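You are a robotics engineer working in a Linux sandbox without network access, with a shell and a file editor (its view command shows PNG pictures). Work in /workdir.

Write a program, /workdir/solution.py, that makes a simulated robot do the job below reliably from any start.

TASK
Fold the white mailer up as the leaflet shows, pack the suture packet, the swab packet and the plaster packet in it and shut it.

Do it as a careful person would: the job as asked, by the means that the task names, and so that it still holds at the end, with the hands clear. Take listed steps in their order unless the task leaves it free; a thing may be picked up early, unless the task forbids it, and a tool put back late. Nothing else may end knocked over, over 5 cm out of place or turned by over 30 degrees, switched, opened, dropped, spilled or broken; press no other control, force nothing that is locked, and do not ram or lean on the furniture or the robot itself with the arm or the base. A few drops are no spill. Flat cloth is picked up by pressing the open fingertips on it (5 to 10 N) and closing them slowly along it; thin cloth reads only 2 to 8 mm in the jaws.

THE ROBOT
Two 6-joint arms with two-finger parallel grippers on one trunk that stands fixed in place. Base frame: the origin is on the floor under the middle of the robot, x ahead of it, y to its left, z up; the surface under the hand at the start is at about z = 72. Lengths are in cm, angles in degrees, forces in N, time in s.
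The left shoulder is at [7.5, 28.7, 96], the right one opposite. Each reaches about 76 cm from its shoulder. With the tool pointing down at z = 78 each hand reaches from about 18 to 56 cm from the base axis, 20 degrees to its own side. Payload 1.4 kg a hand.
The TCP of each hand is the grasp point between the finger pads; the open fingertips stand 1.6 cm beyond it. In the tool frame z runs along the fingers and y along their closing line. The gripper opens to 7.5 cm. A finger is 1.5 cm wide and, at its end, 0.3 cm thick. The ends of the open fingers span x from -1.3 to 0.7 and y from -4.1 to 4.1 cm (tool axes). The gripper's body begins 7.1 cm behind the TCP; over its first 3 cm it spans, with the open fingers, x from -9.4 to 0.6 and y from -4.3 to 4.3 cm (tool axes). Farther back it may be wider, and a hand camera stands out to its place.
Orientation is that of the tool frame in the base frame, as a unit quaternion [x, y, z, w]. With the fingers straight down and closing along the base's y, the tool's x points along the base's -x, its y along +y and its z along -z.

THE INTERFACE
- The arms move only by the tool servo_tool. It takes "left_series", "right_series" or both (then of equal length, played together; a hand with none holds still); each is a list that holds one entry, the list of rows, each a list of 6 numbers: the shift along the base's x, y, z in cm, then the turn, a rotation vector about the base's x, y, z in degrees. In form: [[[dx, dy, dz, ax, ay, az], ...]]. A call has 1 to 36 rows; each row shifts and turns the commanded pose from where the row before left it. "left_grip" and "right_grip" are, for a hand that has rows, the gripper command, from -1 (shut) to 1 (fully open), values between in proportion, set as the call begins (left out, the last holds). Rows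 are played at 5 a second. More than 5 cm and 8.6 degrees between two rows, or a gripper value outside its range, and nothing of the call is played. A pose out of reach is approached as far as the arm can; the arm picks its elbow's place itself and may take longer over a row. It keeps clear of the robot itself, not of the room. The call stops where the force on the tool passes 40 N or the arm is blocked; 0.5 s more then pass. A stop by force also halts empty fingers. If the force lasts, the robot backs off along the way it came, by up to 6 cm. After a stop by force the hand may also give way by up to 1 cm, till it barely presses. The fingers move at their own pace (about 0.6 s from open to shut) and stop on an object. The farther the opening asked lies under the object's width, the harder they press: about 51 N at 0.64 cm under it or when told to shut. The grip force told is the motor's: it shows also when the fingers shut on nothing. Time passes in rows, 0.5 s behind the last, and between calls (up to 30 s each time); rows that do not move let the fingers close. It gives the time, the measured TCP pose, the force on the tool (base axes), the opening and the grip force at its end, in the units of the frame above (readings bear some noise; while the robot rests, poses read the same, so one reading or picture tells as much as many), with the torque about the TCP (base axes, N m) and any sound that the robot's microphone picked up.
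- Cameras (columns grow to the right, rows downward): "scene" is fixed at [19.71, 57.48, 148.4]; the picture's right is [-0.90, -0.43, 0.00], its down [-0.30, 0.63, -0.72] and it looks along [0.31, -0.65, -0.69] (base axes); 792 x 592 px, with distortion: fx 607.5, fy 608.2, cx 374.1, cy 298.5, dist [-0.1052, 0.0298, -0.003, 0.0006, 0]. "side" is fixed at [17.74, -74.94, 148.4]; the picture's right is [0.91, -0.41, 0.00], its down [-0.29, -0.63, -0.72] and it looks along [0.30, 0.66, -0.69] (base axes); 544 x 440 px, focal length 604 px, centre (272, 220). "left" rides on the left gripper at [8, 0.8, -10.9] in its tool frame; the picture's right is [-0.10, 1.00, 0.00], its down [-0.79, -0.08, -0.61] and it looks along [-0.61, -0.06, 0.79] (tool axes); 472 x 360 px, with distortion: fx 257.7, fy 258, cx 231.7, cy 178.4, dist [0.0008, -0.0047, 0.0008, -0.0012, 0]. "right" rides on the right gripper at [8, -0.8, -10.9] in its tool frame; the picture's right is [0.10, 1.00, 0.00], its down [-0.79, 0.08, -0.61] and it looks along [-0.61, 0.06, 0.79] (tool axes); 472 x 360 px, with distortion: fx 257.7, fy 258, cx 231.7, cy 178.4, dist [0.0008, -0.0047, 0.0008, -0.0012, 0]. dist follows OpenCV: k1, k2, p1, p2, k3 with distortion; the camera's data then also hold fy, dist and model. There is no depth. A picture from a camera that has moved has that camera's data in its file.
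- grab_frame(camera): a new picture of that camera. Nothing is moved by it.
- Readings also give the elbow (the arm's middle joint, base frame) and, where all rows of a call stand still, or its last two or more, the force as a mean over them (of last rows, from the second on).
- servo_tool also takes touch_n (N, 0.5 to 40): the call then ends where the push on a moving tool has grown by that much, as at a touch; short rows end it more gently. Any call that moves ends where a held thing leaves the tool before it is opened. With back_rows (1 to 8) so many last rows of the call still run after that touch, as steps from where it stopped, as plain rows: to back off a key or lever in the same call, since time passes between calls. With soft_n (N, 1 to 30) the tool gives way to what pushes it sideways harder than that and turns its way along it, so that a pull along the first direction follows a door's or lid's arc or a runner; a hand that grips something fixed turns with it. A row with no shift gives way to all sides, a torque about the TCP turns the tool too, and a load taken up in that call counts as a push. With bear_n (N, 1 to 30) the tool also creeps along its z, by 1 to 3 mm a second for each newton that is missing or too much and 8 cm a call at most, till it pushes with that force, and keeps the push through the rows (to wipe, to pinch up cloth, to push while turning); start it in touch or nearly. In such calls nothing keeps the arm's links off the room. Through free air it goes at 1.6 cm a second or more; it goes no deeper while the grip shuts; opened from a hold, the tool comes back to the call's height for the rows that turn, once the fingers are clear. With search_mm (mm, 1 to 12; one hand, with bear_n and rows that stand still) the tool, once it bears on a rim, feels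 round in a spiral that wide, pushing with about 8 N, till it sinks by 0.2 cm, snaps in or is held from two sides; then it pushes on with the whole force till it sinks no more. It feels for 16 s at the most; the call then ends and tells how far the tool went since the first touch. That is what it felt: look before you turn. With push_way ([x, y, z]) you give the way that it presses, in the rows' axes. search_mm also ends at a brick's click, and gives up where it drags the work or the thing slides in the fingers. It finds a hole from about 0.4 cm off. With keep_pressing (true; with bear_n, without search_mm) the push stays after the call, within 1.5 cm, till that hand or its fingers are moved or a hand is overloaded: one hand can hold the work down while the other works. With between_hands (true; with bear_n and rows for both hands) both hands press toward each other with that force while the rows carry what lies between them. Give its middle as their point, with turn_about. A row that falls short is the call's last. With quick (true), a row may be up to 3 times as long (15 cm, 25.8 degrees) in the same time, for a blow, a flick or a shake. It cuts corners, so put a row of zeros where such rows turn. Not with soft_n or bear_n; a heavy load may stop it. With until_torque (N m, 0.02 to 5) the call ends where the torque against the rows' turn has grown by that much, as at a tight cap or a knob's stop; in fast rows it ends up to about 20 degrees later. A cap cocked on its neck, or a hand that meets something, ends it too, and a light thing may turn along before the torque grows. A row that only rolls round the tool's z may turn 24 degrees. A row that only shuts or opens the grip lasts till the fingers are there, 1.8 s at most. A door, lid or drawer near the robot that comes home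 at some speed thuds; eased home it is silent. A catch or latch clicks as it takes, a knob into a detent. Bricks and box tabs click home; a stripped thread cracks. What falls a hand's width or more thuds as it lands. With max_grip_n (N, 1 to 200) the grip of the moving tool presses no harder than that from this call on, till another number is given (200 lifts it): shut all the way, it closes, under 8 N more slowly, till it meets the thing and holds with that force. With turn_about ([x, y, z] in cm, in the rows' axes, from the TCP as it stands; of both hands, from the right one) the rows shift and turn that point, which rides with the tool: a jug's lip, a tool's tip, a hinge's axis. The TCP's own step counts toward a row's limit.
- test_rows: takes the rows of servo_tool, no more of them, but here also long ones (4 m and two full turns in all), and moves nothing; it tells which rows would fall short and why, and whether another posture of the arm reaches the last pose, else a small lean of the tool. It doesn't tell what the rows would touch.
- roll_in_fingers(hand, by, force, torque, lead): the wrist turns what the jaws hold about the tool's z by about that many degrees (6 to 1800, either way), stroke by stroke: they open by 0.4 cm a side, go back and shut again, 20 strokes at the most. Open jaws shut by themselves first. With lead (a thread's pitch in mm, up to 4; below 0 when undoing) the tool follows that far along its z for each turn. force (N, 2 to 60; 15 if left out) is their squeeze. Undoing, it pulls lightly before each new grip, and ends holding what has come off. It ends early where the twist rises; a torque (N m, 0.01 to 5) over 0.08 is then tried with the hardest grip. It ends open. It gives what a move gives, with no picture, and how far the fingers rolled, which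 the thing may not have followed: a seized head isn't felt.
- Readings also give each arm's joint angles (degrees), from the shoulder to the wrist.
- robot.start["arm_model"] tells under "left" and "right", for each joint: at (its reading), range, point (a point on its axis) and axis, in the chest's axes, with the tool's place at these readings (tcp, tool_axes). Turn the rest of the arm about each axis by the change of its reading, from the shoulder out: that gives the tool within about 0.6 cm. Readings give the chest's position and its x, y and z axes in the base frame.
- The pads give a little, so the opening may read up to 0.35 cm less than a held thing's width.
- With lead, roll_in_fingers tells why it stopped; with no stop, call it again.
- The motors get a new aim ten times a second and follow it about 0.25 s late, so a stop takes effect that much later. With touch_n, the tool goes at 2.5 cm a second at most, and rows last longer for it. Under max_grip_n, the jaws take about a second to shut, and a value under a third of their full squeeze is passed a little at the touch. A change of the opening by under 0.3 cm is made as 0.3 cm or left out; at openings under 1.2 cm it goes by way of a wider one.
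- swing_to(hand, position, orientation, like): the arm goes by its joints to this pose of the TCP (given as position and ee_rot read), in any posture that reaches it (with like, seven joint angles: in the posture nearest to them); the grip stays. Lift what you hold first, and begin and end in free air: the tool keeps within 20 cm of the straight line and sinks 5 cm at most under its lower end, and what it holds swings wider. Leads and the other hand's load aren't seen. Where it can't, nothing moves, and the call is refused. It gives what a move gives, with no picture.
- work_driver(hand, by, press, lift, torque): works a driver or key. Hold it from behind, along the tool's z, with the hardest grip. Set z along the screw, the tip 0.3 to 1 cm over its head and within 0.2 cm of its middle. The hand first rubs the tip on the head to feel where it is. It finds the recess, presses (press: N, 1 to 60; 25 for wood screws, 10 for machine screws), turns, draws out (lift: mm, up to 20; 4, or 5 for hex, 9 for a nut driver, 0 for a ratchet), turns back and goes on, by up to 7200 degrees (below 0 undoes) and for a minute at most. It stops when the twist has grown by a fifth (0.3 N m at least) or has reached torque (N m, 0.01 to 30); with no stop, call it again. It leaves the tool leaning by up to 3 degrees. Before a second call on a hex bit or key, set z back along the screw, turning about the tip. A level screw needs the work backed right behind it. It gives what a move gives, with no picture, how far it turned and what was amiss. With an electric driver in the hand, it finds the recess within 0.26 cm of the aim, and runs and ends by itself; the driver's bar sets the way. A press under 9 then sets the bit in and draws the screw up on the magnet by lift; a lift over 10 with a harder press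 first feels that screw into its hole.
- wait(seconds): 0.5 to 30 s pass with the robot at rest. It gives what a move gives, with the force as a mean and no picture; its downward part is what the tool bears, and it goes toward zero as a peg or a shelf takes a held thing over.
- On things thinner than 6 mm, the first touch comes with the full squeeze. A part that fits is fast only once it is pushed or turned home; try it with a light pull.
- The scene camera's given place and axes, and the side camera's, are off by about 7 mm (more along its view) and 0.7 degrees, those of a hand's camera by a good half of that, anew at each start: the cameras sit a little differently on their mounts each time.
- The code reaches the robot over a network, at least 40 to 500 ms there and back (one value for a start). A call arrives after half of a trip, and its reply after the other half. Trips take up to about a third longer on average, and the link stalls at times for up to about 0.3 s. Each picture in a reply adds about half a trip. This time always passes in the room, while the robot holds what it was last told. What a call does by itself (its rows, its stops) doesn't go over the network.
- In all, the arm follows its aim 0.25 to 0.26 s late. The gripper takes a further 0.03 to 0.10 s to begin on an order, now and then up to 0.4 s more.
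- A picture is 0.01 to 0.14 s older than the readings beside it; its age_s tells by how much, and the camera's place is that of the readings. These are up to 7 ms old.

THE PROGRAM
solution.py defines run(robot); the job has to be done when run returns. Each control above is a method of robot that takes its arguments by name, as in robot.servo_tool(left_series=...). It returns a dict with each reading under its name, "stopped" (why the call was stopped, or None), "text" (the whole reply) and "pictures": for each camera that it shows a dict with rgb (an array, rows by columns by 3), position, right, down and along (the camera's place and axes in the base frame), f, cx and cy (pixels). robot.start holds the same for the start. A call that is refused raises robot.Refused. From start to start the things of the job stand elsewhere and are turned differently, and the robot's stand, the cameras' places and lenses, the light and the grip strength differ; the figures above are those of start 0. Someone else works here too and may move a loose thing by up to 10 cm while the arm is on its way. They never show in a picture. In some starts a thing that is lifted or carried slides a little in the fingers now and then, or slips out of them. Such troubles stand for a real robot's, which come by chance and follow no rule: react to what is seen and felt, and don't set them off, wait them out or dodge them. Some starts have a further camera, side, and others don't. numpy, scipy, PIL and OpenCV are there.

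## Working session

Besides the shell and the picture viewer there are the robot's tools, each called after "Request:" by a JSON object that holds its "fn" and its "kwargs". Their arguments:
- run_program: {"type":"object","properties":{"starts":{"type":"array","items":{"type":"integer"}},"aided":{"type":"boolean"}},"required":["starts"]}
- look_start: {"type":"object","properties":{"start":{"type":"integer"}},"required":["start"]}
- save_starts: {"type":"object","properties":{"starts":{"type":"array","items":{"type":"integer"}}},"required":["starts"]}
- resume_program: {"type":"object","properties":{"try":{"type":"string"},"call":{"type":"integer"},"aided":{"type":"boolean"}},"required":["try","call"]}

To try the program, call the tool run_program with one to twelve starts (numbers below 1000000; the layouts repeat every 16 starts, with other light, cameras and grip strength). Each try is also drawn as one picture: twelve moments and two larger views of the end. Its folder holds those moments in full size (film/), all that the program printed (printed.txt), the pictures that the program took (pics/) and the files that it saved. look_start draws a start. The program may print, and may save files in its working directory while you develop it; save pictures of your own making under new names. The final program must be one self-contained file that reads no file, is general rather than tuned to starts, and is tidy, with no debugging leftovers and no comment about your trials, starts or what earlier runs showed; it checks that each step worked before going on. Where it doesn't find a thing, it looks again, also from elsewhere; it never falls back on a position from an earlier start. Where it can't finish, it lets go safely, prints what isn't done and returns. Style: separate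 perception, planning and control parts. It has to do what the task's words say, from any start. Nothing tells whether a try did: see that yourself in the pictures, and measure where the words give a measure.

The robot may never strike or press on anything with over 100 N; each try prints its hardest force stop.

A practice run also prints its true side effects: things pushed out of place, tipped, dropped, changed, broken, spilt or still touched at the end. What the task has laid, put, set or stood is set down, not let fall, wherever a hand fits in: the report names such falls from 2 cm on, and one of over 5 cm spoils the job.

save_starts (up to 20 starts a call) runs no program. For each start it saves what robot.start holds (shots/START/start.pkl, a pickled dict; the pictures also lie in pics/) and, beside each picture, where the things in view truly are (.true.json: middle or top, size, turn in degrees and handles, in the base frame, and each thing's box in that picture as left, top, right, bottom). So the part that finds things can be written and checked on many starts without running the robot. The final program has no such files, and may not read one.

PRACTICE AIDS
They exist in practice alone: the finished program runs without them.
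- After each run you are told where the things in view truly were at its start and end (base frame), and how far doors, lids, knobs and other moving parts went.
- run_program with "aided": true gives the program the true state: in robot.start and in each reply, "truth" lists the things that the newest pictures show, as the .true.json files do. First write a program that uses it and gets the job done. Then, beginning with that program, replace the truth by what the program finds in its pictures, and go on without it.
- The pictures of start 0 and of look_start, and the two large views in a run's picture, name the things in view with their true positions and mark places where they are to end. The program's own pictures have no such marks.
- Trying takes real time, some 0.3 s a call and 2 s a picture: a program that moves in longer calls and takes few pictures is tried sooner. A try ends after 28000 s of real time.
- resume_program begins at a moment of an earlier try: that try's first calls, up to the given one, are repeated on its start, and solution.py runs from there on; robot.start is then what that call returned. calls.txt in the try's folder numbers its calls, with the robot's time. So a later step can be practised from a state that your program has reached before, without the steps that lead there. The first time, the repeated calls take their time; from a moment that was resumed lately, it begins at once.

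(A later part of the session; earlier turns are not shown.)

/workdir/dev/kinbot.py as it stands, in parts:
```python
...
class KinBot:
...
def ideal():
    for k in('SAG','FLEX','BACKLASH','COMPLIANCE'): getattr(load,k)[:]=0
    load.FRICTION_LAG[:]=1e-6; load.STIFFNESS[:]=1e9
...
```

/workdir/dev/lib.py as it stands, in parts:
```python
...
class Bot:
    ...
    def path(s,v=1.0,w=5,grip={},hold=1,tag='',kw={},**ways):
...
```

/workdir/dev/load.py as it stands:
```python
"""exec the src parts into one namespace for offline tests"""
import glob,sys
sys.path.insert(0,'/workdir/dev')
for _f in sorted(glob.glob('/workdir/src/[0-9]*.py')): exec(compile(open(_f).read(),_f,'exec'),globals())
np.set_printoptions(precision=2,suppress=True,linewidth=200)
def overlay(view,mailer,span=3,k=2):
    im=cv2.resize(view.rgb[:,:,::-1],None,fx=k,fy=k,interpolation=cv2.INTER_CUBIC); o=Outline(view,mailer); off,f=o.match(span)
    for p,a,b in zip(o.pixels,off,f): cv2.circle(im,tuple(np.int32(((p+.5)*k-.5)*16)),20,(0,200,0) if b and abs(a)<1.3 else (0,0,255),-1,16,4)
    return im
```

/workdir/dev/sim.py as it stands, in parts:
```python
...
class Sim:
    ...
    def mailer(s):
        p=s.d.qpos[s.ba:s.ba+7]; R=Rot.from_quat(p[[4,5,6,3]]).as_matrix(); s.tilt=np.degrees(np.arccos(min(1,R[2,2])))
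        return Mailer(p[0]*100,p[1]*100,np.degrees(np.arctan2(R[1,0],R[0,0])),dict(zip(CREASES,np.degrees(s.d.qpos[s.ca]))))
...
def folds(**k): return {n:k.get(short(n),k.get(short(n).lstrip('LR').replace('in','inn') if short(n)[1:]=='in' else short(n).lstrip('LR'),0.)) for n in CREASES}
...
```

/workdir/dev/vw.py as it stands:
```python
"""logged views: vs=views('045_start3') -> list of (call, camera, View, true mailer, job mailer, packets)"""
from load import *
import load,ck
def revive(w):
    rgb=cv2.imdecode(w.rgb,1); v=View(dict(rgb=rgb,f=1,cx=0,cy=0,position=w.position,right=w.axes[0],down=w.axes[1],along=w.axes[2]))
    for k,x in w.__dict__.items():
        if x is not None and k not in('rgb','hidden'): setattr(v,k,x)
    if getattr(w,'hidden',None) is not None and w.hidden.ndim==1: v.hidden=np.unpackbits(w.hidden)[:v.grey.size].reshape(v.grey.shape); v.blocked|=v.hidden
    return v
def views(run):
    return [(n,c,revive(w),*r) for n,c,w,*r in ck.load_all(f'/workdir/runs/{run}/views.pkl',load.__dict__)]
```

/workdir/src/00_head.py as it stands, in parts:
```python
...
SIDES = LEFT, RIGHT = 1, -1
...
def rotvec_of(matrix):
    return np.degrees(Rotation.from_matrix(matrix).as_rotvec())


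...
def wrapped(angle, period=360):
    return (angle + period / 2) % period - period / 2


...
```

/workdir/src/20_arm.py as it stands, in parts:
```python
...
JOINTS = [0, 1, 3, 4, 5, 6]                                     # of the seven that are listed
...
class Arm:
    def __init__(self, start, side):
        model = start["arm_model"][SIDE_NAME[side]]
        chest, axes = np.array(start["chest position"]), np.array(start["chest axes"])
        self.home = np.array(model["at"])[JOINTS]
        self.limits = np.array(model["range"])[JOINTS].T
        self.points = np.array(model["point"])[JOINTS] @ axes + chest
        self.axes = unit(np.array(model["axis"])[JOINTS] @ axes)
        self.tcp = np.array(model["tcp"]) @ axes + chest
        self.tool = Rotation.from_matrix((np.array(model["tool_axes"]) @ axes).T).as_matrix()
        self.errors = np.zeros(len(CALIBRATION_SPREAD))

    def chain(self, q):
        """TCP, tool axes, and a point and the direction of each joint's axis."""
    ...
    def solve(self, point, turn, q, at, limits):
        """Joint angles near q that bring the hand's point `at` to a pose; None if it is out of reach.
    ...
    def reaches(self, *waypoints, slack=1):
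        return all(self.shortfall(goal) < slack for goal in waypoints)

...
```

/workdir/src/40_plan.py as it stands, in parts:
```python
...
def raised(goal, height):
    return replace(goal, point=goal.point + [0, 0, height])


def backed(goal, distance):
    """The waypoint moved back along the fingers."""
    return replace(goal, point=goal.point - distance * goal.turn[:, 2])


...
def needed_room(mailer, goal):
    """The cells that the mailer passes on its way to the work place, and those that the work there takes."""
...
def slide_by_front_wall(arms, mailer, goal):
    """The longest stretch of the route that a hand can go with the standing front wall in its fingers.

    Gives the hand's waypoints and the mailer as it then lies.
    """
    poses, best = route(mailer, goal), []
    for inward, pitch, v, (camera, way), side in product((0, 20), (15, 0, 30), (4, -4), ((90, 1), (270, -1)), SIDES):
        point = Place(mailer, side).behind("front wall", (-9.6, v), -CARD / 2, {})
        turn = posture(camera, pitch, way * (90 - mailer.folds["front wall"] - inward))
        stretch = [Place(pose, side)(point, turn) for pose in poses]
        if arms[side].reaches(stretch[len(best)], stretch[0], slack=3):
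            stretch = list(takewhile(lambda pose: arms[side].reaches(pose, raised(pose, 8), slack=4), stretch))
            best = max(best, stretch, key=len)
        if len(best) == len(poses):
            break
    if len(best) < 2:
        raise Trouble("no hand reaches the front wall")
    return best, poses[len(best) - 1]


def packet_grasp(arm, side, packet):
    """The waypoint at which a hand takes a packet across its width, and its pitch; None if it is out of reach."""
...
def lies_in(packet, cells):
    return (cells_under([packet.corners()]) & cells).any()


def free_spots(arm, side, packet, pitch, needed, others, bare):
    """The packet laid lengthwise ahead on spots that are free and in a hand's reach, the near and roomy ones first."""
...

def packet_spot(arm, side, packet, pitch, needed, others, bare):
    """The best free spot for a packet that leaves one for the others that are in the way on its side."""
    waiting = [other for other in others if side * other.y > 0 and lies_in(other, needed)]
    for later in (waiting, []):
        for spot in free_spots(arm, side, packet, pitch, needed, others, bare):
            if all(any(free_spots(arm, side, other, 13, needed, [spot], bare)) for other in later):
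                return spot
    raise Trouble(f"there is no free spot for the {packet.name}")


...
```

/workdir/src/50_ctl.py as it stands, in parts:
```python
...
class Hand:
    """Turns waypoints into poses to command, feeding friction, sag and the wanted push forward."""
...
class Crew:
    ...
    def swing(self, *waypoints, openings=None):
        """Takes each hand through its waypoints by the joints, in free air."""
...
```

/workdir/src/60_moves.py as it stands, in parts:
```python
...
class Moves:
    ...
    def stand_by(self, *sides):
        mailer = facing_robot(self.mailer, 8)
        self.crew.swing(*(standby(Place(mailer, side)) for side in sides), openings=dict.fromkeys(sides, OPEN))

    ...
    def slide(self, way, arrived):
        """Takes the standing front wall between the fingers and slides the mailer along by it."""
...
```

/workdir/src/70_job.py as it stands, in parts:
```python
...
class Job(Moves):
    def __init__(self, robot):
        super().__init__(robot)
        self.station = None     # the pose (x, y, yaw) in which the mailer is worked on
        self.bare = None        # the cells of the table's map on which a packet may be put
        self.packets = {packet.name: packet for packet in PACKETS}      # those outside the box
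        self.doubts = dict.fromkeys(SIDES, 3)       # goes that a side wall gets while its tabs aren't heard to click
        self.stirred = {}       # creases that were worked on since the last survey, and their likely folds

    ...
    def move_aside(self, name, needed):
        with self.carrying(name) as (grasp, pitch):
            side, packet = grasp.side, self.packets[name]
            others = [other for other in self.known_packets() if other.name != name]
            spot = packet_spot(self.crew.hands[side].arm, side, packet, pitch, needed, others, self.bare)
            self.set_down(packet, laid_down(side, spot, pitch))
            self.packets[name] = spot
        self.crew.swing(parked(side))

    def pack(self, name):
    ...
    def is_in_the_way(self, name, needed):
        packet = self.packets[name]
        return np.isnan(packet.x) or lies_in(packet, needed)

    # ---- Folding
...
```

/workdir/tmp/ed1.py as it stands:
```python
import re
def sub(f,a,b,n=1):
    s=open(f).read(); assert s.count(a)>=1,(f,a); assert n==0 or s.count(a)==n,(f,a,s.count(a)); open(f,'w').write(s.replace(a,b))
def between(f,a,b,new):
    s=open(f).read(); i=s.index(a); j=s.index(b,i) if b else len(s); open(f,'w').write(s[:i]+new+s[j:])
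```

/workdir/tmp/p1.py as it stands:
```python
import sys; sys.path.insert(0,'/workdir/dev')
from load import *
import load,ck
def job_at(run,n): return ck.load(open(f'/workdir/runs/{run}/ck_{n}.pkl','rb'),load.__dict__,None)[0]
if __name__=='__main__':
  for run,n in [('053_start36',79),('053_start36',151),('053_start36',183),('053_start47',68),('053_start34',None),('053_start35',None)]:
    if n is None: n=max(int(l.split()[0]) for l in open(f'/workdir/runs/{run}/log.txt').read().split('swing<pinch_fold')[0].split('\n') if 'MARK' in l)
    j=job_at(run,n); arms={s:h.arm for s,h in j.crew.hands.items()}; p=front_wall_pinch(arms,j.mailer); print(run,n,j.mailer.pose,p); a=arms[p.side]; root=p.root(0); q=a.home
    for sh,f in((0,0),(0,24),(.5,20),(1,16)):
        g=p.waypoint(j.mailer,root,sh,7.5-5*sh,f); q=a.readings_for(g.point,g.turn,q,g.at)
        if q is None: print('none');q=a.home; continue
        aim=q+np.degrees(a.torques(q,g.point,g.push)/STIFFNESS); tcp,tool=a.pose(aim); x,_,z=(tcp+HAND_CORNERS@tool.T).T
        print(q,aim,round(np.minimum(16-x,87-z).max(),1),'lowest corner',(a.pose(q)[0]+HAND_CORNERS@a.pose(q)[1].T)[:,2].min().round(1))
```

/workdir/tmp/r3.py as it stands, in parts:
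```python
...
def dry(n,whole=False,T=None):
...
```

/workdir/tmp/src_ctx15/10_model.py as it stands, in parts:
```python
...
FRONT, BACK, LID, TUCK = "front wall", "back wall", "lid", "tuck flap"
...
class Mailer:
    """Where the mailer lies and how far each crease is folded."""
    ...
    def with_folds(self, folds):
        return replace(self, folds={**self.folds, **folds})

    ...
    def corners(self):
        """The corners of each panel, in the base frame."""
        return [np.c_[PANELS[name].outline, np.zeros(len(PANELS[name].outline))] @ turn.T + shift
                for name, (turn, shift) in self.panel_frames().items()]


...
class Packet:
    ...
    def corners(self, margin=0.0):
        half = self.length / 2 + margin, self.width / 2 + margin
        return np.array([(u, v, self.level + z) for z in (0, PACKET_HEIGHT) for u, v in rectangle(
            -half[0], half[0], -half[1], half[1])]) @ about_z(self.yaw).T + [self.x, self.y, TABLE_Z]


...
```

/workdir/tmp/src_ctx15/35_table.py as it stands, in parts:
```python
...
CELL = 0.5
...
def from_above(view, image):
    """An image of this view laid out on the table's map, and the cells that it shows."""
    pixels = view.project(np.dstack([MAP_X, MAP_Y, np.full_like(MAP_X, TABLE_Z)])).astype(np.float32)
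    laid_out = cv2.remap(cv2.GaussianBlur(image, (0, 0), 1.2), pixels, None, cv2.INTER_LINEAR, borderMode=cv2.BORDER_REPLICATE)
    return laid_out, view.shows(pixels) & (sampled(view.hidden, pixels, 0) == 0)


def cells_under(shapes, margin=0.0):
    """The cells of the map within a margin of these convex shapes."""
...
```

```bash
cd /workdir/tmp && cat pk.py; cat ../src/35_table.py
```

```text
import sys; sys.path.insert(0,'/workdir/dev')
from vw import *
ims=[]
for run in sys.argv[1:]:
    L=[v for v in views(run) if v[7]=='look_inside']
    for v in L:
        T=v[3]; import ck
        print(run,v[0],v[1],[(k[:3],(about_z(-T.yaw)@(np.array(t['centre'])-T.origin)).round(1).tolist(),round(wrapped(t['yaw']-T.yaw-90,180)),t['tilt']) for k,t in v[5].items() if np.hypot(*(np.array(t['centre'])-T.origin)[:2])<10])
    if L: ims.append(L[-1][2].rgb[...,::-1])
while len(ims)%3: ims.append(ims[0]*0)
cv2.imwrite('/workdir/tmp/m.png',np.vstack([np.hstack(ims[i:i+3]) for i in range(0,len(ims),3)]))
# ======================================================================================
# Perception: what lies on the table
# ======================================================================================

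CELL = 0.5
MAP_X, MAP_Y = np.meshgrid(np.arange(0, 90, CELL), np.arange(-64, 64, CELL), indexing="ij")


def from_above(view, image):
    """An image of this view laid out on the table's map, and the cells that it shows."""
    pixels = view.project(np.dstack([MAP_X, MAP_Y, np.full_like(MAP_X, TABLE_Z)])).astype(np.float32)
    laid_out = cv2.remap(cv2.GaussianBlur(image, (0, 0), 1.2), pixels, None, cv2.INTER_LINEAR, borderMode=cv2.BORDER_REPLICATE)
    return laid_out, view.shows(pixels) & (sampled(view.hidden, pixels, 0) == 0)


def cells_under(shapes, margin=0.0):
    """The cells of the map within a margin of these convex shapes."""
    cells = np.zeros(MAP_X.shape, np.uint8)
    for corners in shapes:
        hull = cv2.convexHull(np.int32(np.rint((corners[:, 1::-1] - [MAP_Y[0, 0], MAP_X[0, 0]]) / CELL)))
        cv2.fillConvexPoly(cells, hull, 1)
    return cv2.distanceTransform(1 - cells, cv2.DIST_L2, 3) * CELL <= margin


def find_blank(view):
    """The best fit of the flat blank anywhere on the table."""
    shade, seen = from_above(view, np.log(view.grey + 20))
    slope = np.array(np.gradient(cv2.GaussianBlur(shade, (0, 0), 1))) * seen
    slope = np.float32(slope / (np.linalg.norm(slope, axis=0) + 0.02))
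    beyond = EDGE_POINT + 0.6 * EDGE_OUTWARD + [0, 0, TABLE_Z]
    outer = np.isinf(panel_hits(Mailer(0, 0, 0).panel_frames(), np.array([0, 0, 1e3]), beyond).min(0))
    guesses = []
    for yaw in range(-180, 180, 3):
        cells = np.int32(np.rint(EDGE_POINT[outer] @ about_z(yaw).T / CELL)) + 60
        pattern = np.zeros((121, 121, 3), np.float32)
        np.add.at(pattern, (cells[:, 0], cells[:, 1]), -EDGE_OUTWARD[outer] @ about_z(yaw).T)
        score = sum(cv2.filter2D(slope[axis], -1, pattern[..., axis], borderType=cv2.BORDER_CONSTANT) for axis in (0, 1))
        guesses.append((score.max(), MAP_X.flat[score.argmax()], MAP_Y.flat[score.argmax()], yaw))
    return fit_edges([view], Mailer(*max(guesses)[1:]), (8, 5, 3, 3), place=(2, 4))


def bare_table(views, blank):
    """The cells that some view shows as plain grey table."""
    around = cells_under(blank.corners(), 9) & ~cells_under(blank.corners(), 3) & (MAP_X > 34)
    bare = np.zeros(MAP_X.shape, bool)
    for view in views:
        colour, seen = from_above(view, np.log(view.rgb.astype(np.float32) + 20))
        plain = seen & (np.hypot(*np.gradient(colour, axis=(0, 1))).max(2) < 0.035)
        if np.count_nonzero(plain & around) > 200:
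            tone = colour - np.median(colour[plain & around], 0)
            plain &= (np.ptp(tone, axis=2) < 0.12) & (np.abs(tone.mean(2)) < 0.35)
            bare |= cv2.morphologyEx(np.uint8(plain), cv2.MORPH_OPEN, np.ones((7, 7))) > 0
    return bare


def table_edge(view, blank):
    """How far ahead the table begins, if the view shows a long straight edge across the robot's front."""
    colour, seen = from_above(view, np.log(view.rgb.astype(np.float32) + 20))
    along_x, along_y = (np.abs(slope).max(2) for slope in np.gradient(colour, axis=(0, 1)))
    counted = seen & ~cells_under(blank.corners(), 2) & (np.abs(MAP_Y) < 45)
    marks = np.float32(counted & (along_x > 0.02) & (along_x > 2 * along_y))
    edge = 0.0
    for slant in np.arange(-0.05, 0.051, 0.01):
        cells = np.dstack([(MAP_Y - MAP_Y[0, 0]), MAP_X + slant * MAP_Y]) / CELL
        found, looked = (sampled(np.float32(image), cells).sum(1) for image in (marks, counted))
        edge = max([edge, *MAP_X[(found > 0.6 * looked) & (found * CELL > 18) & (MAP_X[:, 0] < 40), 0]])
    return edge


def packet_colour(view, packet):
    hue, saturation, value = np.moveaxis(cv2.cvtColor(np.float32(view.rgb / 255), cv2.COLOR_RGB2HSV), 2, 0)
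    least = np.interp(value, (0.85, 0.97), (0.33, 0.14))     # strong light washes colours out
    return np.uint8((np.abs(wrapped(hue - packet.hue)) < 20) & (saturation > least) & (saturation * value > 0.09))


def shows_inside(view, mailer, packet):
    """Whether a view from above shows the packet's colour within the box's walls."""
    pixels = np.argwhere(cv2.morphologyEx(packet_colour(view, packet), cv2.MORPH_OPEN, np.ones((3, 3))))[:, ::-1]
    if len(pixels) == 0:
        return False
    spots = (view.onto_level(pixels, TABLE_Z + packet.level + PACKET_HEIGHT) - mailer.origin) @ about_z(mailer.yaw)
    return np.count_nonzero((np.abs(spots[:, :2]) < [HALF_DEPTH, HALF_WIDTH]).all(1)) > 200


def match_packet(view, packet, middle, cell=0.2):
    """The best place for the packet near a point, and its misfit: 0 for a white label in a coloured border on grey."""
    ticks = np.arange(-55, 56) * cell
    spots = np.dstack([*np.meshgrid(ticks, ticks), np.zeros((len(ticks),) * 2)]) + middle
    pixels = view.project(spots).astype(np.float32)
    seen = view.shows(pixels) & (sampled(view.hidden, pixels, 0) == 0)
    tone = np.log(cv2.remap(view.rgb, pixels, None, cv2.INTER_LINEAR) + 20.0)
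    tone -= np.median(tone[seen], 0) if seen.any() else 0
    coloured = np.clip(tone @ unit(cosd(packet.hue - np.array([0, 120, 240]))) / 0.1 - 0.5, 0, 1)
    marks = np.float32(np.where(seen, np.maximum(coloured, np.clip(tone.mean(2) / 0.2 - 0.5, 0, 0.8)), 0.4))

    def cells(corners):
        flat = view.onto_level(view.project(corners), middle[2]) - middle
        shape = np.zeros(marks.shape, np.uint8)
        return cv2.fillConvexPoly(shape, cv2.convexHull(np.int32(16 * (flat[:, :2] - ticks[0]) / cell)), 1, shift=4)

    def best_shift(yaw):
        placed = replace(packet, x=middle[0], y=middle[1], yaw=yaw)
        inside = cells(placed.corners(-0.1))
        around = cv2.dilate(inside, np.ones((11, 11))) - inside
        scores = cv2.filter2D(marks, -1, np.float32(inside / inside.sum() - around / around.sum()))[30:-30, 30:-30]
        _, score, _, (column, row) = cv2.minMaxLoc(scores)
        return replace(placed, x=middle[0] + ticks[30 + column], y=middle[1] + ticks[30 + row]), 0.9 - score

    found, _ = min(map(best_shift, range(-90, 90, 6)), key=lambda match: match[1])
    found, misfit = min(map(best_shift, found.yaw + np.arange(-4, 5)), key=lambda match: match[1])
    whole, label = (cells(found.corners(margin)[4:]) > 0 for margin in (0, -1.7))
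    return found, misfit + coloured[label].mean() + (coloured[whole].mean() < 0.15) + (1 - seen[whole].mean()) / 2


def find_packet(view, packet):
    """The packet where the view shows it best (None if it isn't seen), and its misfit."""
    joined = cv2.morphologyEx(packet_colour(view, packet), cv2.MORPH_CLOSE, np.ones((5, 5)))
    matches = [(None, 0.72)]
    for contour in cv2.findContours(joined, cv2.RETR_EXTERNAL, cv2.CHAIN_APPROX_SIMPLE)[0]:
        hull = cv2.convexHull(contour)[:, 0]
        if cv2.contourArea(hull) > 80 and view.rays(hull)[:, 2].max() < -0.2:
            top = TABLE_Z + packet.level + PACKET_HEIGHT
            (x, y), size, _ = cv2.minAreaRect(np.float32(view.onto_level(hull, top)[:, :2]))
            if 15 < x < 80 and abs(y) < 62 and 3.5 < max(size) < packet.length + 5:
                matches.append(match_packet(view, packet, np.array([x, y, top])))
    return min(matches, key=lambda match: match[1])
```

```bash
cd /workdir/tmp && cat > p5.py <<'E'
from p1 import *
from vw import views
ims=[]
for run in sys.argv[1:]:
    n=int([l for l in open(f'/workdir/runs/{run}/log.txt') if 'BEARINGS' in l][0].split()[0])
    j=job_at(run,n); V=[v[2] for v in views(run) if v[1]=='scene']; v=V[1]
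    im=from_above(v,v.rgb)[0][...,::-1].copy(); im[j.bare]=im[j.bare]*[.75,1,.75]; nd=needed_room(j.mailer,j.station); im[nd]=im[nd]*[.8,.8,1]
    P=dict(j.packets); out=[]
    for name,p in list(P.items()):
        if lies_in(p,nd):
            side=1 if p.y>0 else -1; arm=j.crew.hands[side].arm; g=packet_grasp(arm,side,p)
            try: P[name]=packet_spot(arm,side,p,g[1] if g else 13,nd,[o for o in P.values() if o.name!=name],j.bare); out.append((name[:3],P[name].x,P[name].y))
            except Trouble as e: out.append(e)
    print(run,out)
    im[cells_under([p.corners() for p in P.values()])]=255,0,0
    ims.append(cv2.resize(im[:19:-1,::-1],None,fx=2,fy=2))
while len(ims)%3: ims.append(ims[0]*0)
cv2.imwrite('/workdir/tmp/m.png',np.vstack([np.hstack(ims[i:i+3]) for i in range(0,len(ims),3)]))
E
python3 p5.py 053_start43 053_start33 053_start38 053_start39 053_start36 053_start35
```

```text
053_start43 [('sut', np.float64(57.5), np.float64(27.0)), ('swa', np.float64(54.5), np.float64(34.0))]
053_start33 [('sut', np.float64(57.0), np.float64(26.5)), ('swa', np.float64(59.5), np.float64(34.5))]
053_start38 [('sut', np.float64(52.0), np.float64(33.0)), ('swa', np.float64(61.5), np.float64(26.0))]
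053_start39 [('sut', np.float64(40.5), np.float64(34.5)), ('swa', np.float64(53.5), np.float64(30.5))]
053_start36 [('sut', np.float64(51.5), np.float64(34.0)), ('swa', np.float64(61.5), np.float64(27.0))]
053_start35 []
```

View /workdir/tmp/m.png

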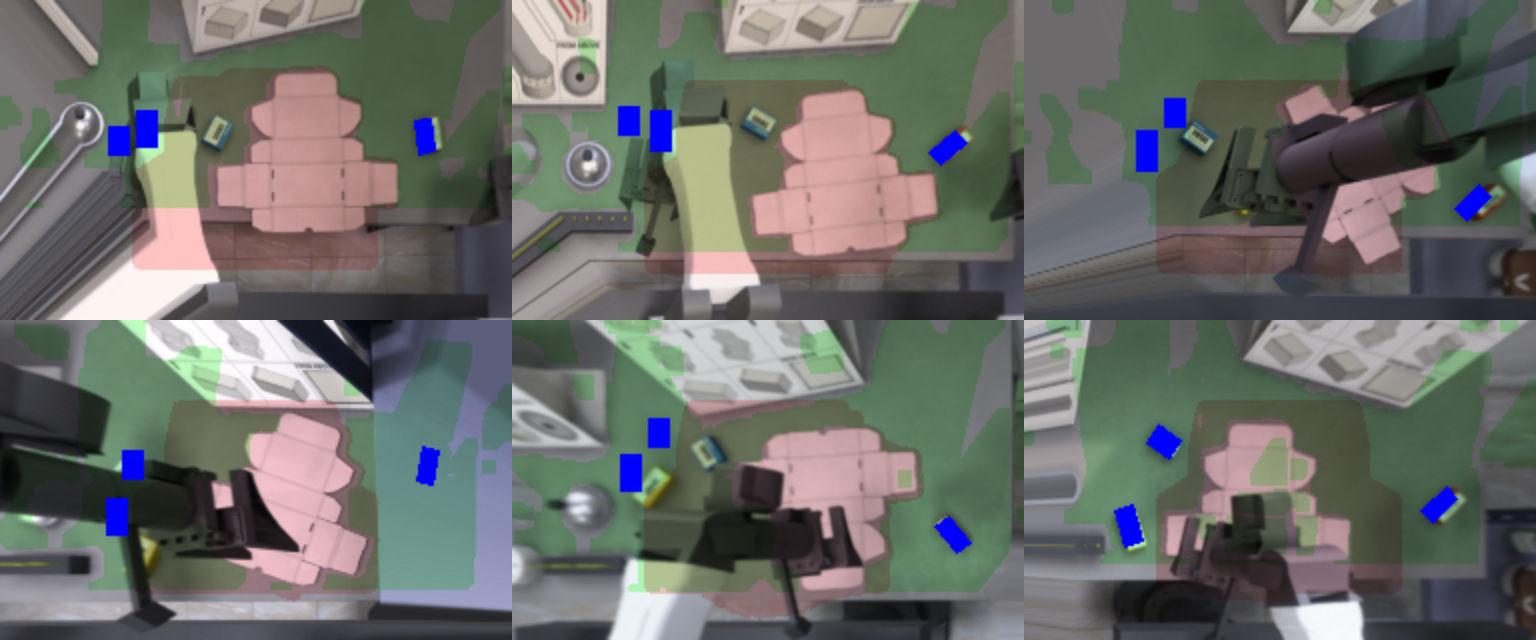

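```bash
cd /workdir/tmp && cat > p6.py <<'E'
import sys; sys.path.insert(0,'/workdir/dev')
from kinbot import *
import traceback
ideal()
for pose in eval(sys.argv[1]):
    bot=KinBot(3,check=False); job=Job(bot); crew=job.crew; crew.look=lambda c:None
    job.mailer=Mailer(*pose).with_folds({FRONT:80}); job.station=np.array([36,0,0]); bot.hold=dict(left=.3,right=.3)
    arms={s:h.arm for s,h in crew.hands.items()}; crew.swing(*map(parked,SIDES)); log=[]
    for _ in range(4):
        if abs(wrapped(job.mailer.yaw))<3 and np.hypot(job.mailer.x-36,job.mailer.y)<1: break
        way,arr=slide_by_front_wall(arms,job.mailer,job.station); log.append((way[0].side,len(way),arr.pose.round(0).tolist()))
        try: job.slide(way,arr); job.stand_by(*SIDES)
        except Trouble as e:
            log.append((str(e),traceback.extract_tb(e.__traceback__)[1].lineno)); q=arms[way[0].side].home; a=arms[way[0].side]
            for g in way:
                q1=a.solve(g.point,g.turn,a.home,g.at,a.limits); q=a.solve(g.point,g.turn,q,g.at,a.limits); print(q1,q)
                if q is None: break
            print(a.limits); break
    print(pose,log,flush=True)
E
python3 p6.py "[(42,-12,184)]"
```

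```text
(42, -12, 184) [(1, 27, [36.0, 2.0, -24.0]), (1, 11, [36.0, 0.0, 0.0])]
```

```bash
cd /workdir/tmp && cat > p7.py <<'E'
from r3 import *
import traceback
_r=Job.recover
def rec(self): traceback.print_exc(limit=8); print(self.mailer.pose); _r(self)
Job.recover=rec
_s=Job.slide
def sl(self,way,arr):
    print('slide from',self.mailer.pose,self.mailer.folds[FRONT],'to',arr.pose); a=self.crew.hands[way[0].side].arm; q=a.home
    for g in way:
        q1=a.solve(g.point,g.turn,a.home,g.at,a.limits); q=a.solve(g.point,g.turn,q,g.at,a.limits); print(g.point,q1,q)
        if q is None: break
    print(a.limits); _s(self,way,arr)
Job.slide=sl
dry(4)
E
python3 p7.py 2>&1 | cut -c1-170 | grep -v "^    "
```

```text
Traceback (most recent call last):
  File "/workdir/src/70_job.py", line 42, in achieve
  File "/workdir/src/70_job.py", line 202, in put_in_place
  File "/workdir/tmp/r3.py", line 26, in g
  File "/workdir/tmp/p7.py", line 12, in sl
  File "/workdir/src/60_moves.py", line 254, in slide
  File "/workdir/src/50_ctl.py", line 161, in follow
  File "/workdir/src/50_ctl.py", line 67, in commands_through
  File "/workdir/src/50_ctl.py", line 55, in joints_for
load.Trouble: the left hand can't reach [49.  0. 76.]
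slide from [  43.02  -12.8  -176.  ] 80 to [ 36.43   2.02 -23.84]
[48.85 -8.38 76.29] [ 43.74  73.67  33.98  54.59  87.14 -43.13] [ 43.74  73.67  33.98  54.59  87.14 -43.13]
[48.93 -6.6  76.29] [ 42.43  68.3   44.7   49.19  87.5  -41.99] [ 42.43  68.25  44.8   49.13  87.5  -41.99]
[48.99 -4.83 76.29] [ 41.09  64.32  52.58  45.24  87.85 -40.89] [ 41.09  64.35  52.51  45.29  87.85 -40.89]
[49.03 -3.07 76.29] [ 39.71  61.11  58.87  42.12  88.2  -39.82] [ 39.71  61.13  58.84  42.15  88.2  -39.82]
[49.05 -1.32 76.29] [ 38.3   58.33  64.3   39.46  88.53 -38.78] [ 38.3   58.34  64.28  39.47  88.53 -38.78]
[49.05  0.42 76.29] [ 36.86  55.86  69.08  37.12  88.86 -37.78] [ 36.86  55.86  69.07  37.13  88.86 -37.78]
[49.03  2.15 76.29] [ 35.37  53.62  73.38  35.05  89.17 -36.81] [ 35.37  53.63  73.37  35.05  89.17 -36.81]
[49.    3.86 76.29] [ 33.85  51.59  77.27  33.18  89.47 -35.88] [ 33.85  51.59  77.26  33.18  89.47 -35.87]
[48.95  5.55 76.29] [ 32.3   49.72  80.82  31.49  89.77 -34.98] [ 32.3   49.72  80.82  31.49  89.77 -34.98]
[48.88  7.23 76.29] [ 30.71  47.99  84.08  29.95  90.05 -34.11] [ 30.71  47.99  84.08  29.96  90.05 -34.11]
[48.79  8.89 76.29] [ 29.08  46.4   87.08  28.55  90.32 -33.28] [ 29.08  46.4   87.08  28.56  90.32 -33.28]
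[47.49  9.89 76.29] [ 29.18  43.98  91.56  26.7   92.78 -25.62] [ 29.18  43.98  91.56  26.7   92.78 -25.62]
[46.06 10.69 76.29] [ 29.51  41.75  95.62  25.42  95.28 -17.71] [ 29.51  41.76  95.61  25.43  95.27 -17.71]
[44.53 11.29 76.29] [30.1  39.76 99.17 24.8  97.74 -9.48] [30.1  39.76 99.17 24.81 97.74 -9.48]
[42.94 11.67 76.29] [ 30.95  38.01 102.2   24.85 100.11  -0.9 ] [ 30.95  38.01 102.2   24.85 100.11  -0.9 ]
[41.31 11.82 76.29] [ 32.06  36.56 104.65  25.6  102.31   8.06] [ 32.06  36.56 104.65  25.6  102.31   8.06]
[39.67 11.75 76.29] [ 33.42  35.45 106.46  27.06 104.27  17.41] [ 33.42  35.45 106.46  27.06 104.27  17.41]
[38.06 11.45 76.29] [ 35.01  34.7  107.61  29.19 105.89  27.14] [ 35.01  34.7  107.61  29.19 105.89  27.14]
[36.5  10.94 76.29] [ 36.79  34.37 108.07  31.93 107.09  37.21] [ 36.79  34.37 108.07  31.93 107.09  37.21]
[35.03 10.21 76.29] [ 38.69  34.46 107.83  35.17 107.79  47.51] [ 38.69  34.46 107.83  35.18 107.79  47.51]
[33.68  9.29 76.29] [ 40.67  34.98 106.89  38.8  107.95  57.93] [ 40.67  34.98 106.89  38.8  107.95  57.93]
[32.47  8.19 76.29] [ 42.64  35.91 105.3   42.64 107.55  68.34] [ 42.64  35.91 105.3   42.64 107.56  68.34]
[31.42  6.93 76.29] [ 44.54  37.2  103.1   46.58 106.63  78.6 ] [ 44.54  37.21 103.09  46.58 106.63  78.6 ]
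[30.55  5.54 76.29] [ 46.3   38.83 100.31  50.48 105.23  88.6 ] [ 46.3   38.83 100.31  50.48 105.23  88.6 ]
[29.88  4.04 76.29] [ 47.88  40.74  97.01  54.27 103.44  98.25] [ 47.88  40.75  97.    54.28 103.44  98.25]
[29.43  2.46 76.29] [ 49.23  42.89  93.22  57.9  101.34 107.52] [ 49.23  42.9   93.2   57.91 101.34 107.53]
[29.2   0.84 76.29] [ 50.25  45.27  88.96  61.3   98.9  116.  ] [ 50.25  45.27  88.96  61.3   98.9  116.  ]
[[-148.  -88.    2.  -88.    2. -118.]
 [ 173.  118.  175.   88.  178.  118.]]
lay: the left hand can't reach [49.  0. 76.]
[ 36.43   2.02 -23.84]
slide from [ 36.43   2.02 -23.84] 80 to [36.  0.  0.]
[32.44  8.16 76.29] [ 39.84  22.51 128.55  15.2   78.31 -73.9 ] [ 39.84  22.51 128.55  15.2   78.31 -73.9 ]
[32.11  7.79 76.29] [ 41.01  22.4  128.79  14.37  79.17 -70.39] [ 41.01  22.41 128.79  14.38  79.18 -70.38]
[31.79  7.42 76.29] [ 42.18  22.37 128.92  13.66  80.08 -66.9 ] [ 42.18  22.37 128.91  13.66  80.08 -66.9 ]
[31.49  7.03 76.29] [ 43.33  22.4  128.92  13.04  81.01 -63.44] [ 43.33  22.4  128.92  13.05  81.01 -63.44]
[31.2   6.63 76.29] [ 44.47  22.51 128.81  12.54  81.98 -60.01] [ 44.47  22.51 128.81  12.54  81.98 -60.01]
[30.94  6.21 76.29] [ 45.6   22.69 128.58  12.15  82.97 -56.61] [ 45.6   22.69 128.58  12.15  82.97 -56.61]
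[30.69  5.79 76.29] [ 46.69  22.93 128.26  11.84  83.96 -53.26] [ 46.69  22.94 128.23  11.87  83.97 -53.26]
[30.46  5.35 76.29] [ 47.76  23.25 127.79  11.68  84.98 -49.94] [ 47.76  23.25 127.77  11.7   84.99 -49.94]
[30.24  4.91 76.29] [ 48.8   23.63 127.2   11.63  86.01 -46.67] [ 48.8   23.63 127.19  11.64  86.01 -46.67]
[30.05  4.46 76.29] [ 49.79  24.07 126.51  11.69  87.04 -43.44] [ 49.79  24.07 126.5   11.69  87.04 -43.44]
[29.87  4.   76.29] [ 50.75  24.57 125.71  11.85  88.06 -40.26] [ 50.75  24.57 125.7   11.85  88.06 -40.26]
[[-148.  -88.    2.  -88.    2. -118.]
 [ 173.  118.  175.   88.  178.  118.]]
4 t395 x41 p13 sut->59,34 p13 swa->62,26 drag-1 pin-1,-5.5,90,20 slide1>0 p13 p25 p13 {} box 0.7 ('fa3', 'lid')
```

```bash
cd /workdir/tmp && sed -n 250,256p ../src/60_moves.py; cat > p7.py <<'E'
from r3 import *
_j=Hand.joints_for
def jf(self,point,turn,at,*seeds):
    q=self.planned
    try: return _j(self,point,turn,at,*seeds)
    except Trouble: print('planned',q,'joints',self.joints,point,rotvec_of(turn@self.arm.pose(q)[1].T)); raise SystemExit
Hand.joints_for=jf
dry(4)
E
python3 p7.py 2>&1 | cut -c1-220
```

```text
        crew.approach(replace(backed(first, 4), pace=2), first)
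        if not 0.1 < crew.grip(first.side, 0, 25) < 1:
            raise Trouble("the front wall is not between the fingers")
        self.mailer = arrived
        crew.follow(*(raised(goal, 0.2) for goal in way), last)
        crew.grip(first.side, 5, rest=2)
        crew.follow(backed(last, 4), replace(raised(last, 8), pace=FAST))
planned [ 37.31  87.66   4.    82.19  88.8  -37.25] joints [ 43.74  78.73  23.53  61.34  87.15 -43.05] [49.05  0.42 76.49] [-6.98 -9.51 -0.05]
```

```bash
cd /workdir/tmp && python3 - <<'E'
from r3 import *
a=Arm(KinBot(3).st,1)
for e in range(0,50,4):
    q=a.home.copy(); q[2]=e; _,_,p,_=a.chain(q); print(e,np.linalg.norm(p[3]-p[1]).round(2),end='; ')
E
```

```text
0 51.26; 4 51.44; 8 51.56; 12 51.62; 16 51.62; 20 51.55; 24 51.42; 28 51.23; 32 50.98; 36 50.66; 40 50.28; 44 49.84; 48 49.34; 
```

```bash
cd /workdir && cat > tmp/ed23.py <<'E'
from ed1 import *
H,A,P,C,M,J=('src/'+n+'.py' for n in('00_head','20_arm','40_plan','50_ctl','60_moves','70_job'))
sub(A,'''        self.limits = np.array(model["range"])[JOINTS].T
''','''        self.limits = np.array(model["range"], float)[JOINTS].T
        self.limits[0, 2] = 20      # the elbow stays short of where the arm is stretched
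''')
sub(P,'''        if arms[side].reaches(stretch[len(best)], stretch[0], slack=3):
            stretch = list(takewhile(lambda pose: arms[side].reaches(pose, raised(pose, 8), slack=4), stretch))
''','''        if arms[side].reaches(stretch[len(best)], stretch[0], backed(stretch[0], 4), slack=3):
            stretch = list(takewhile(lambda pose: arms[side].reaches(pose, raised(pose, 8), backed(pose, 3), slack=4), stretch))
''')
E
PYTHONPATH=tmp python3 tmp/ed23.py; cd tmp;  (python3 r3.py 4 6 12 14 0 1 5 > o1 2>&1 &  python3 r3.py 7 8 9 10 13 15 2 > o2 2>&1; wait); cat o1 o2; cat t1.py t9.py t2.py ../dev/vw.py
```

```text
4 t403 x41 p13 sut->59,34 p13 swa->60,26 drag-1 pin-1,-5.5,90,20 slide1>-87 slide-1>0 p13 p25 p13 {} box 0.7 ('fa3', 'lid')
6 t342 x41 p13 sut->53,32 p13 swa->48,40 pin-1,5.5,90,20 slide1>0 p13 p13 p13 {} box 0.8 ('fa3', 'lid')
12 t361 x41 p13 sut->39,34 p13 swa->50,35 pin-1,-5.5,270,20 slide-1>22 slide1>0 p13 p13 p13 {} box 0.8 ('fa3', 'lid')
14 t365 x41 p13 sut->60,35 p13 swa->50,36 pin1,5.5,270,20 slide1>0 p25 p13 p13 {} box 0.6 ('fa3', 'lid')
0 t350 x41 p13 sut->52,34 p13 swa->60,27 pin-1,5.5,90,30 slide1>0 p13 p25 p13 {} box 0.7 ('fa3', 'lid')
moving the suture packet aside: there is no free spot for the suture packet
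moving the suture packet aside: there is no free spot for the suture packet
moving the suture packet aside: there is no free spot for the suture packet
moving the suture packet aside: there is no free spot for the suture packet
1 t166 x36 p25 p25 p25 p25 FAIL moving the suture packet aside {} box 3 (None, None)
moving the plaster packet aside: there is no free spot for the plaster packet
moving the plaster packet aside: there is no free spot for the plaster packet
moving the plaster packet aside: there is no free spot for the plaster packet
moving the plaster packet aside: there is no free spot for the plaster packet
5 t156 x36 p13 p13 p13 p13 FAIL moving the plaster packet aside {} box 3 (None, None)
7 t341 x41 p0 sut->42,35 p13 swa->60,35 pin-1,5.5,90,20 slide1>0 p13 p25 p13 {} box 0.6 ('fa3', 'lid')
8 t338 x41 p13 sut->40,34 p13 swa->56,27 pin1,5.5,90,30 slide1>0 p13 p13 p13 {('pinch_fold', 'j5', 'fa2'): 1.8} box 0.8 ('fa3', 'lid')
9 t333 x41 p25 swa->54,34 p13 pla->60,-26 pin-1,5.5,90,30 slide1>0 p13 p13 p13 {} box 0.8 ('fa3', 'lid')
10 t331 x41 p13 sut->45,35 p13 swa->56,29 pin1,5.5,90,30 slide1>0 p13 p13 p25 {} box 0.8 ('fa3', 'lid')
13 t341 x41 p13 sut->35,35 p0 swa->56,33 pin-1,-5.5,90,20 slide1>0 p13 p13 p13 {} box 0.8 ('fa3', 'lid')
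15 t353 x41 p13 pla->56,-27 drag1 pin1,5.5,90,20 slide1>0 p13 p13 p13 {} box 0.8 ('fa3', 'lid')
2 t356 x41 p13 pla->60,-26 drag1 pin1,5.5,90,20 slide1>0 p13 p13 p25 {} box 0.8 ('fa3', 'lid')
from tk import *
def surveys(run):
    "groups of hand views taken together"
    out=[]
    for v in views(run):
        if v[1] not in SIDES or (len(v)>7 and 'survey' not in v[7]): continue
        if out and v[0]==out[-1][-1][0]+1 and v[1]!=out[-1][-1][1]: out[-1].append(v)
        else: out.append([v])
    return out
def test(run,g,show=False):
    V=[v[2] for v in g]; T=g[-1][3]; B=g[0][4]; st=g[0][6]; ages=g[-1][8]
    t=time.time(); fit=track_mailer(V,B,st); t=time.time()-t; M=fit.mailer
    d=(M.origin-T.origin)@about_z(T.yaw); err={n:M.folds[n]-T.folds[n] for n in CREASES if 'top' not in n}
    for s in SIDES: err[part(s,'inner wall')]=M.bend(s)-T.bend(s)
    bad=' '.join(f"{''.join(w[0] for w in n.split())}{T.folds[n]:.0f}{e:+.0f}{'?' if ages[n]>2 else ''}" for n,e in err.items() if abs(e)>3)
    print(f"{g[0][0]} {''.join('LR'[v[1]<0] for v in g)} {t:.1f}s {fit.share:.2f}/{fit.expected.sum():.0f} d {d[0]:.2f} {d[1]:.2f} {wrapped(M.yaw-T.yaw):.1f} mv {np.linalg.norm(B.origin-T.origin):.1f} {wrapped(B.yaw-T.yaw):.0f} | {bad}",flush=True)
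    return fit
if __name__=='__main__':
    for g in surveys(sys.argv[1]):
        if len(sys.argv)<3 or int(sys.argv[2])<=g[0][0]<=int(sys.argv[3]): test(sys.argv[1],g)
from t1 import *
import re
for run in sys.argv[1:]:
    L=[int(l.split()[0]) for l in open(f'/workdir/runs/{run}/log.txt') if 'WRONG' in l or 'LOST' in l]
    for g in surveys(run):
        if any(g[0][0]<=n<=g[0][0]+9 for n in L) and any(abs(g[-1][0]-n)<=0 for n in L): print(run[-2:],end=' '); test(run,g)
from t1 import *
def draw(V,M,k=3,span=2):
    im=cv2.resize(V.rgb[:,:,::-1],None,fx=k,fy=k,interpolation=cv2.INTER_CUBIC); o=Outline(V,M); off,f=o.match(span)
    for p,a,b in zip(o.pixels,off,f): cv2.circle(im,tuple(np.int32(((p+.5)*k-.5)*16)),22,(0,170,0) if b and abs(a)<1.3 else (0,0,255),-1,16,4)
    return im
if __name__=='__main__':
    ims=[]
    for g in surveys(sys.argv[1]):
        if str(g[0][0]) in sys.argv[2:]:
            fit=test('',g); print('   true',brief(g[-1][3]),'| stirred',g[0][6]); print('   est ',brief(fit.mailer))
            for v in g: ims.append((f'{v[0]} est',crop(v[2],g[-1][3],draw(v[2],fit.mailer),3,25)))
    tile(ims,4,450,520)
"""logged views: vs=views('045_start3') -> list of (call, camera, View, true mailer, job mailer, packets)"""
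from load import *
import load,ck
def revive(w):
    rgb=cv2.imdecode(w.rgb,1); v=View(dict(rgb=rgb,f=1,cx=0,cy=0,position=w.position,right=w.axes[0],down=w.axes[1],along=w.axes[2]))
    for k,x in w.__dict__.items():
        if x is not None and k not in('rgb','hidden'): setattr(v,k,x)
    if getattr(w,'hidden',None) is not None and w.hidden.ndim==1: v.hidden=np.unpackbits(w.hidden)[:v.grey.size].reshape(v.grey.shape); v.blocked|=v.hidden
    return v
def views(run):
    return [(n,c,revive(w),*r) for n,c,w,*r in ck.load_all(f'/workdir/runs/{run}/views.pkl',load.__dict__)]
```

```bash
cd /workdir && cat > tmp/ed24.py <<'E'
from ed1 import *
H,A,P,C,M,J=('src/'+n+'.py' for n in('00_head','20_arm','40_plan','50_ctl','60_moves','70_job'))
sub(P,'''def packet_spot(arm''','''def core(cells):
    """What is left of the needed room where the table has no more to spare."""
    return cv2.distanceTransform(np.uint8(cells), cv2.DIST_L2, 3) * CELL > 3


def packet_spot(arm''')
sub(P,'''    for later in (waiting, []):
        for spot in free_spots(arm, side, packet, pitch, needed, others, bare):
            if all(any(free_spots(arm, side, other, 13, needed, [spot], bare)) for other in later):
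''','''    for room, later in ((needed, waiting), (needed, []), (core(needed), [])):
        for spot in free_spots(arm, side, packet, pitch, room, others, bare):
            if all(any(free_spots(arm, side, other, 13, room, [spot], bare)) for other in later):
''')
sub(J,'''        self.doubts =''','''        self.put_aside = set()  # names of packets
        self.doubts =''')
sub(J,'''            self.packets[name] = spot
''','''            self.packets[name] = spot
            self.put_aside.add(name)
''')
sub(J,'lies_in(packet, needed)\n','lies_in(packet, core(needed) if name in self.put_aside else needed)\n')
E
PYTHONPATH=tmp python3 tmp/ed24.py; cp -r src tmp/src_ctx17; grep -H "WRONG\|LOST" runs/053_start*/log.txt | sed 's/runs.053_start//; s/.log.txt//' | cut -c1-150; grep -c SEEN runs/053_start*/log.txt | tr '\n' ' '
```

```text
33:152 SEEN 1v 0.8s 0.96/424 d 0.16 0.19 0.2 Rin22+28 WRONG 
33:298 SEEN 2v 8.7s 0.88/680 d 0.08 -0.10 -0.4 Rin5+187 WRONG 
34:263 SEEN 4v 106.6s 0.19/700 d 3.56 1.31 -19.8 Lfe74+6 Lbe62+19 Rout27+4 WRONG LOST
34:347 SEEN 2v 14.2s 0.71/682 d 0.25 -0.21 0.2 Lbe82+5 Rbe78-5 Rout50+4 Rin5+102 WRONG 
34:367 SEEN 1v 2.2s 0.15/181 d -1.16 3.89 -32.1 front79+12 back65-16 WRONG LOST
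34:380 SEEN 4v 126.6s 0.41/1410 d 0.51 -0.16 -3.0 Lfe75+4 Rout49+5 Rin5-5  LOST
34:396 SEEN 4v 151.9s 0.42/1382 d 0.00 0.00 0.0  LOST
34:412 SEEN 4v 142.2s 0.43/1232 d 0.00 0.00 0.0  LOST
34:428 SEEN 4v 141.1s 0.41/1603 d 0.00 0.00 0.0  LOST
34:444 SEEN 4v 123.5s 0.39/1303 d 0.00 0.00 0.0  LOST
34:460 SEEN 4v 131.2s 0.39/1316 d 0.00 0.00 0.0  LOST
34:476 SEEN 4v 133.9s 0.41/1458 d 0.00 0.00 0.0  LOST
34:492 SEEN 4v 122.2s 0.41/1493 d 0.00 0.00 0.0  LOST
35:125 SEEN 1v 0.8s 0.92/324 d -0.04 0.13 -0.1 Rin23+29 WRONG 
35:260 SEEN 2v 7.6s 0.81/648 d -0.02 -0.17 -0.7 Rout50+5 Rin4+89 WRONG 
35:390 SEEN 2v 1.9s 0.92/597 d 0.07 -0.29 -0.1 Lfe84+7 Lbe84-17 WRONG 
37:139 SEEN 1v 0.8s 0.91/325 d 0.07 0.09 0.1 Rin22+31 WRONG 
37:248 SEEN 1v 2.6s 0.34/260 d 6.64 0.92 -1.3 back4+56 WRONG LOST
37:250 SEEN 1v 2.4s 0.69/307 d -0.08 0.10 -0.2 front76+18 back14-14 WRONG 
37:256 SEEN 1v 2.4s 0.39/268 d 4.92 0.43 0.0 back4+11 WRONG LOST
37:267 SEEN 2v 37.0s 0.73/666 d 0.04 0.04 0.2 front76+11 Lin11+4 Rfe78+18 Rout27+26 Rin20-24 WRONG 
37:277 SEEN 2v 34.8s 0.72/693 d 0.08 0.10 0.0 front76+14 Lin11+10 Rfe78-72 WRONG 
37:287 SEEN 2v 46.4s 0.71/638 d -0.05 -0.03 -0.5 front65+15 Lfe74-72 Lin11+9 Rfe78-76 Rin20-5 WRONG 
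37:300 SEEN 2v 40.0s 0.77/688 d -0.12 0.15 -0.2 front70+18 Lfe74-71 Lin12+8 Rfe78-70 Rout10+10 Rin12+21 WRONG 
37:315 SEEN 2v 51.3s 0.67/833 d -0.15 -0.07 0.4 front70+24 Lfe74-7 Lin12+10 Rfe78-13 Rout31+17 Rin21-10 WRONG 
37:323 SEEN 1v 5.5s 0.27/363 d 5.40 2.20 1.0 WRONG LOST
37:325 SEEN 1v 2.3s 0.64/325 d 0.06 0.07 0.3 front70+33 back12-12 WRONG 
37:331 SEEN 1v 2.1s 0.44/218 d 4.11 0.53 -2.0 back2+10 WRONG LOST
37:339 SEEN 1v 1.9s 0.36/216 d 5.44 0.11 -0.7 front72+13 WRONG LOST
37:341 SEEN 1v 2.6s 0.69/277 d 0.19 0.29 0.2 front72+42 back11-11 Rin21+5 WRONG 
37:354 SEEN 2v 42.3s 0.75/646 d 0.15 0.12 0.6 front72+9 Lfe65-66 Rfe78+13 Rout30+7 Rin21+10 WRONG 
37:358 SEEN 2v 40.5s 0.77/600 d -0.03 0.10 0.6 front72-65 Lfe65-5 Rfe78-6 Rout30+11 Rin21+4 WRONG 
37:362 SEEN 2v 42.9s 0.72/626 d -0.16 -0.02 0.3 front72+12 Lfe65+5 Rfe78-64 Rout30+18 Rin21-14 WRONG 
37:366 SEEN 2v 54.9s 0.72/646 d 0.09 0.07 0.5 front72+10 Lfe65-74 Rfe78+14 Rout30+11 Rin21+12 WRONG 
37:370 SEEN 2v 35.9s 0.76/598 d 0.01 0.12 0.6 front72-65 Lfe65-6 Rfe78-10 Rout30+7 Rin21+12 WRONG 
37:374 SEEN 2v 38.6s 0.71/681 d 0.05 0.07 0.6 front72+8 Lfe65-66 Rfe78+9 Rout30+8 Rin21+25 WRONG 
37:378 SEEN 2v 36.5s 0.71/635 d 0.02 0.06 0.4 front72+11 Lfe65+12 Rfe78-4 Rout30+43 WRONG 
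37:382 SEEN 2v 35.5s 0.76/586 d -0.00 0.10 0.5 front72+10 Lfe65-67 Rfe78-5 Rout30+43 WRONG 
37:386 SEEN 2v 41.7s 0.76/574 d -0.06 0.14 0.5 front72-64 Lfe65-5 Rfe78-8 Rout30+19 Rin21-4 WRONG 
37:390 SEEN 2v 41.2s 0.72/646 d 0.10 0.05 0.5 front72-65 Lfe65-6 Rbe77-8 Rout30+6 Rin21+17 WRONG 
37:398 SEEN 2v 36.5s 0.74/618 d -0.00 0.06 0.4 front72+10 Lfe65-67 Rfe78+13 Rout30+9 Rin21+5 WRONG 
38:93 SEEN 2v 1.9s 0.83/824 d 0.01 -0.03 -0.4 front22+29 WRONG 
39:253 SEEN 1v 3.1s 0.33/282 d -2.45 1.73 -12.7 front77-8 back93-33 WRONG LOST
39:261 SEEN 1v 2.3s 0.24/223 d 3.56 0.66 -16.9 back37+41 Rin21+10 WRONG LOST
39:274 SEEN 4v 108.7s 0.30/954 d 1.30 -4.05 -4.0 Lbe33-21 WRONG LOST
39:290 SEEN 4v 139.0s 0.39/1002 d 4.93 1.16 -8.0 front63+12 WRONG LOST
39:306 SEEN 4v 117.7s 0.49/1333 d 0.00 0.00 0.0  LOST
39:322 SEEN 4v 126.7s 0.45/1270 d 0.00 0.00 0.0  LOST
39:338 SEEN 4v 149.4s 0.50/1321 d -2.14 0.15 -0.4 front63+30 Lfe61-5 Lout0-4 Lin13-29 Rfe79-47 WRONG 
39:354 SEEN 4v 138.1s 0.49/1262 d 0.00 0.00 0.0  LOST
39:370 SEEN 4v 132.6s 0.51/1223 d -2.03 -0.00 -0.3 front63+41 Lfe61-9 Lin13-32 Rout26+46 WRONG 
39:386 SEEN 4v 120.4s 0.49/1283 d 0.00 0.00 0.0  LOST
39:402 SEEN 4v 119.8s 0.49/1264 d 0.00 0.00 0.0  LOST
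39:418 SEEN 4v 111.2s 0.51/1229 d -2.13 0.02 -0.4 front63+42 Lfe61-8 Lin13-33 Rout26+49 Rin20-18 WRONG 
39:434 SEEN 4v 113.1s 0.46/1438 d 0.00 0.00 0.0  LOST
39:450 SEEN 4v 123.1s 0.49/1268 d 0.00 0.00 0.0  LOST
39:466 SEEN 4v 115.8s 0.47/1366 d 0.00 0.00 0.0  LOST
40:208 SEEN 1v 0.7s 0.76/316 d 0.02 0.13 0.4 front62+15 Lfe8-12 WRONG 
43:330 SEEN 2v 11.0s 0.70/720 d -0.06 -0.01 0.7 Rout90-55 Rin179-42 WRONG 
43:583 SEEN 2v 37.6s 0.79/594 d -0.02 -0.12 0.3 front91-4 Rwing89-21 WRONG 
43:594 SEEN 2v 1.6s 0.83/600 d -0.06 -0.24 1.1 Lwing94-20 WRONG 
45:137 SEEN 1v 0.8s 0.88/338 d 0.10 -0.05 -0.5 Lin22+29 WRONG 
45:250 SEEN 1v 3.1s 0.29/342 d -2.42 1.11 -9.0 front77-7 back92-33 Rin21+4 WRONG LOST
46:145 SEEN 2v 6.9s 0.71/971 d -0.35 0.61 0.4 front67-12 back0+41 Lin1-5 WRONG 
46:303 SEEN 1v 2.5s 0.49/340 d -1.13 0.28 -2.4 front75-6 back93-33 WRONG LOST
runs/053_start33/log.txt:41 runs/053_start34/log.txt:39 runs/053_start35/log.txt:40 runs/053_start36/log.txt:70 runs/053_start37/log.txt:49 runs/053_start38/log.txt:78 runs/053_start39/log.txt:34 runs/053_start40/log.txt:57 runs/053_start43/log.txt:50 runs/053_start45/log.txt:61 runs/053_start46/log.txt:42 runs/053_start47/log.txt:13 
```

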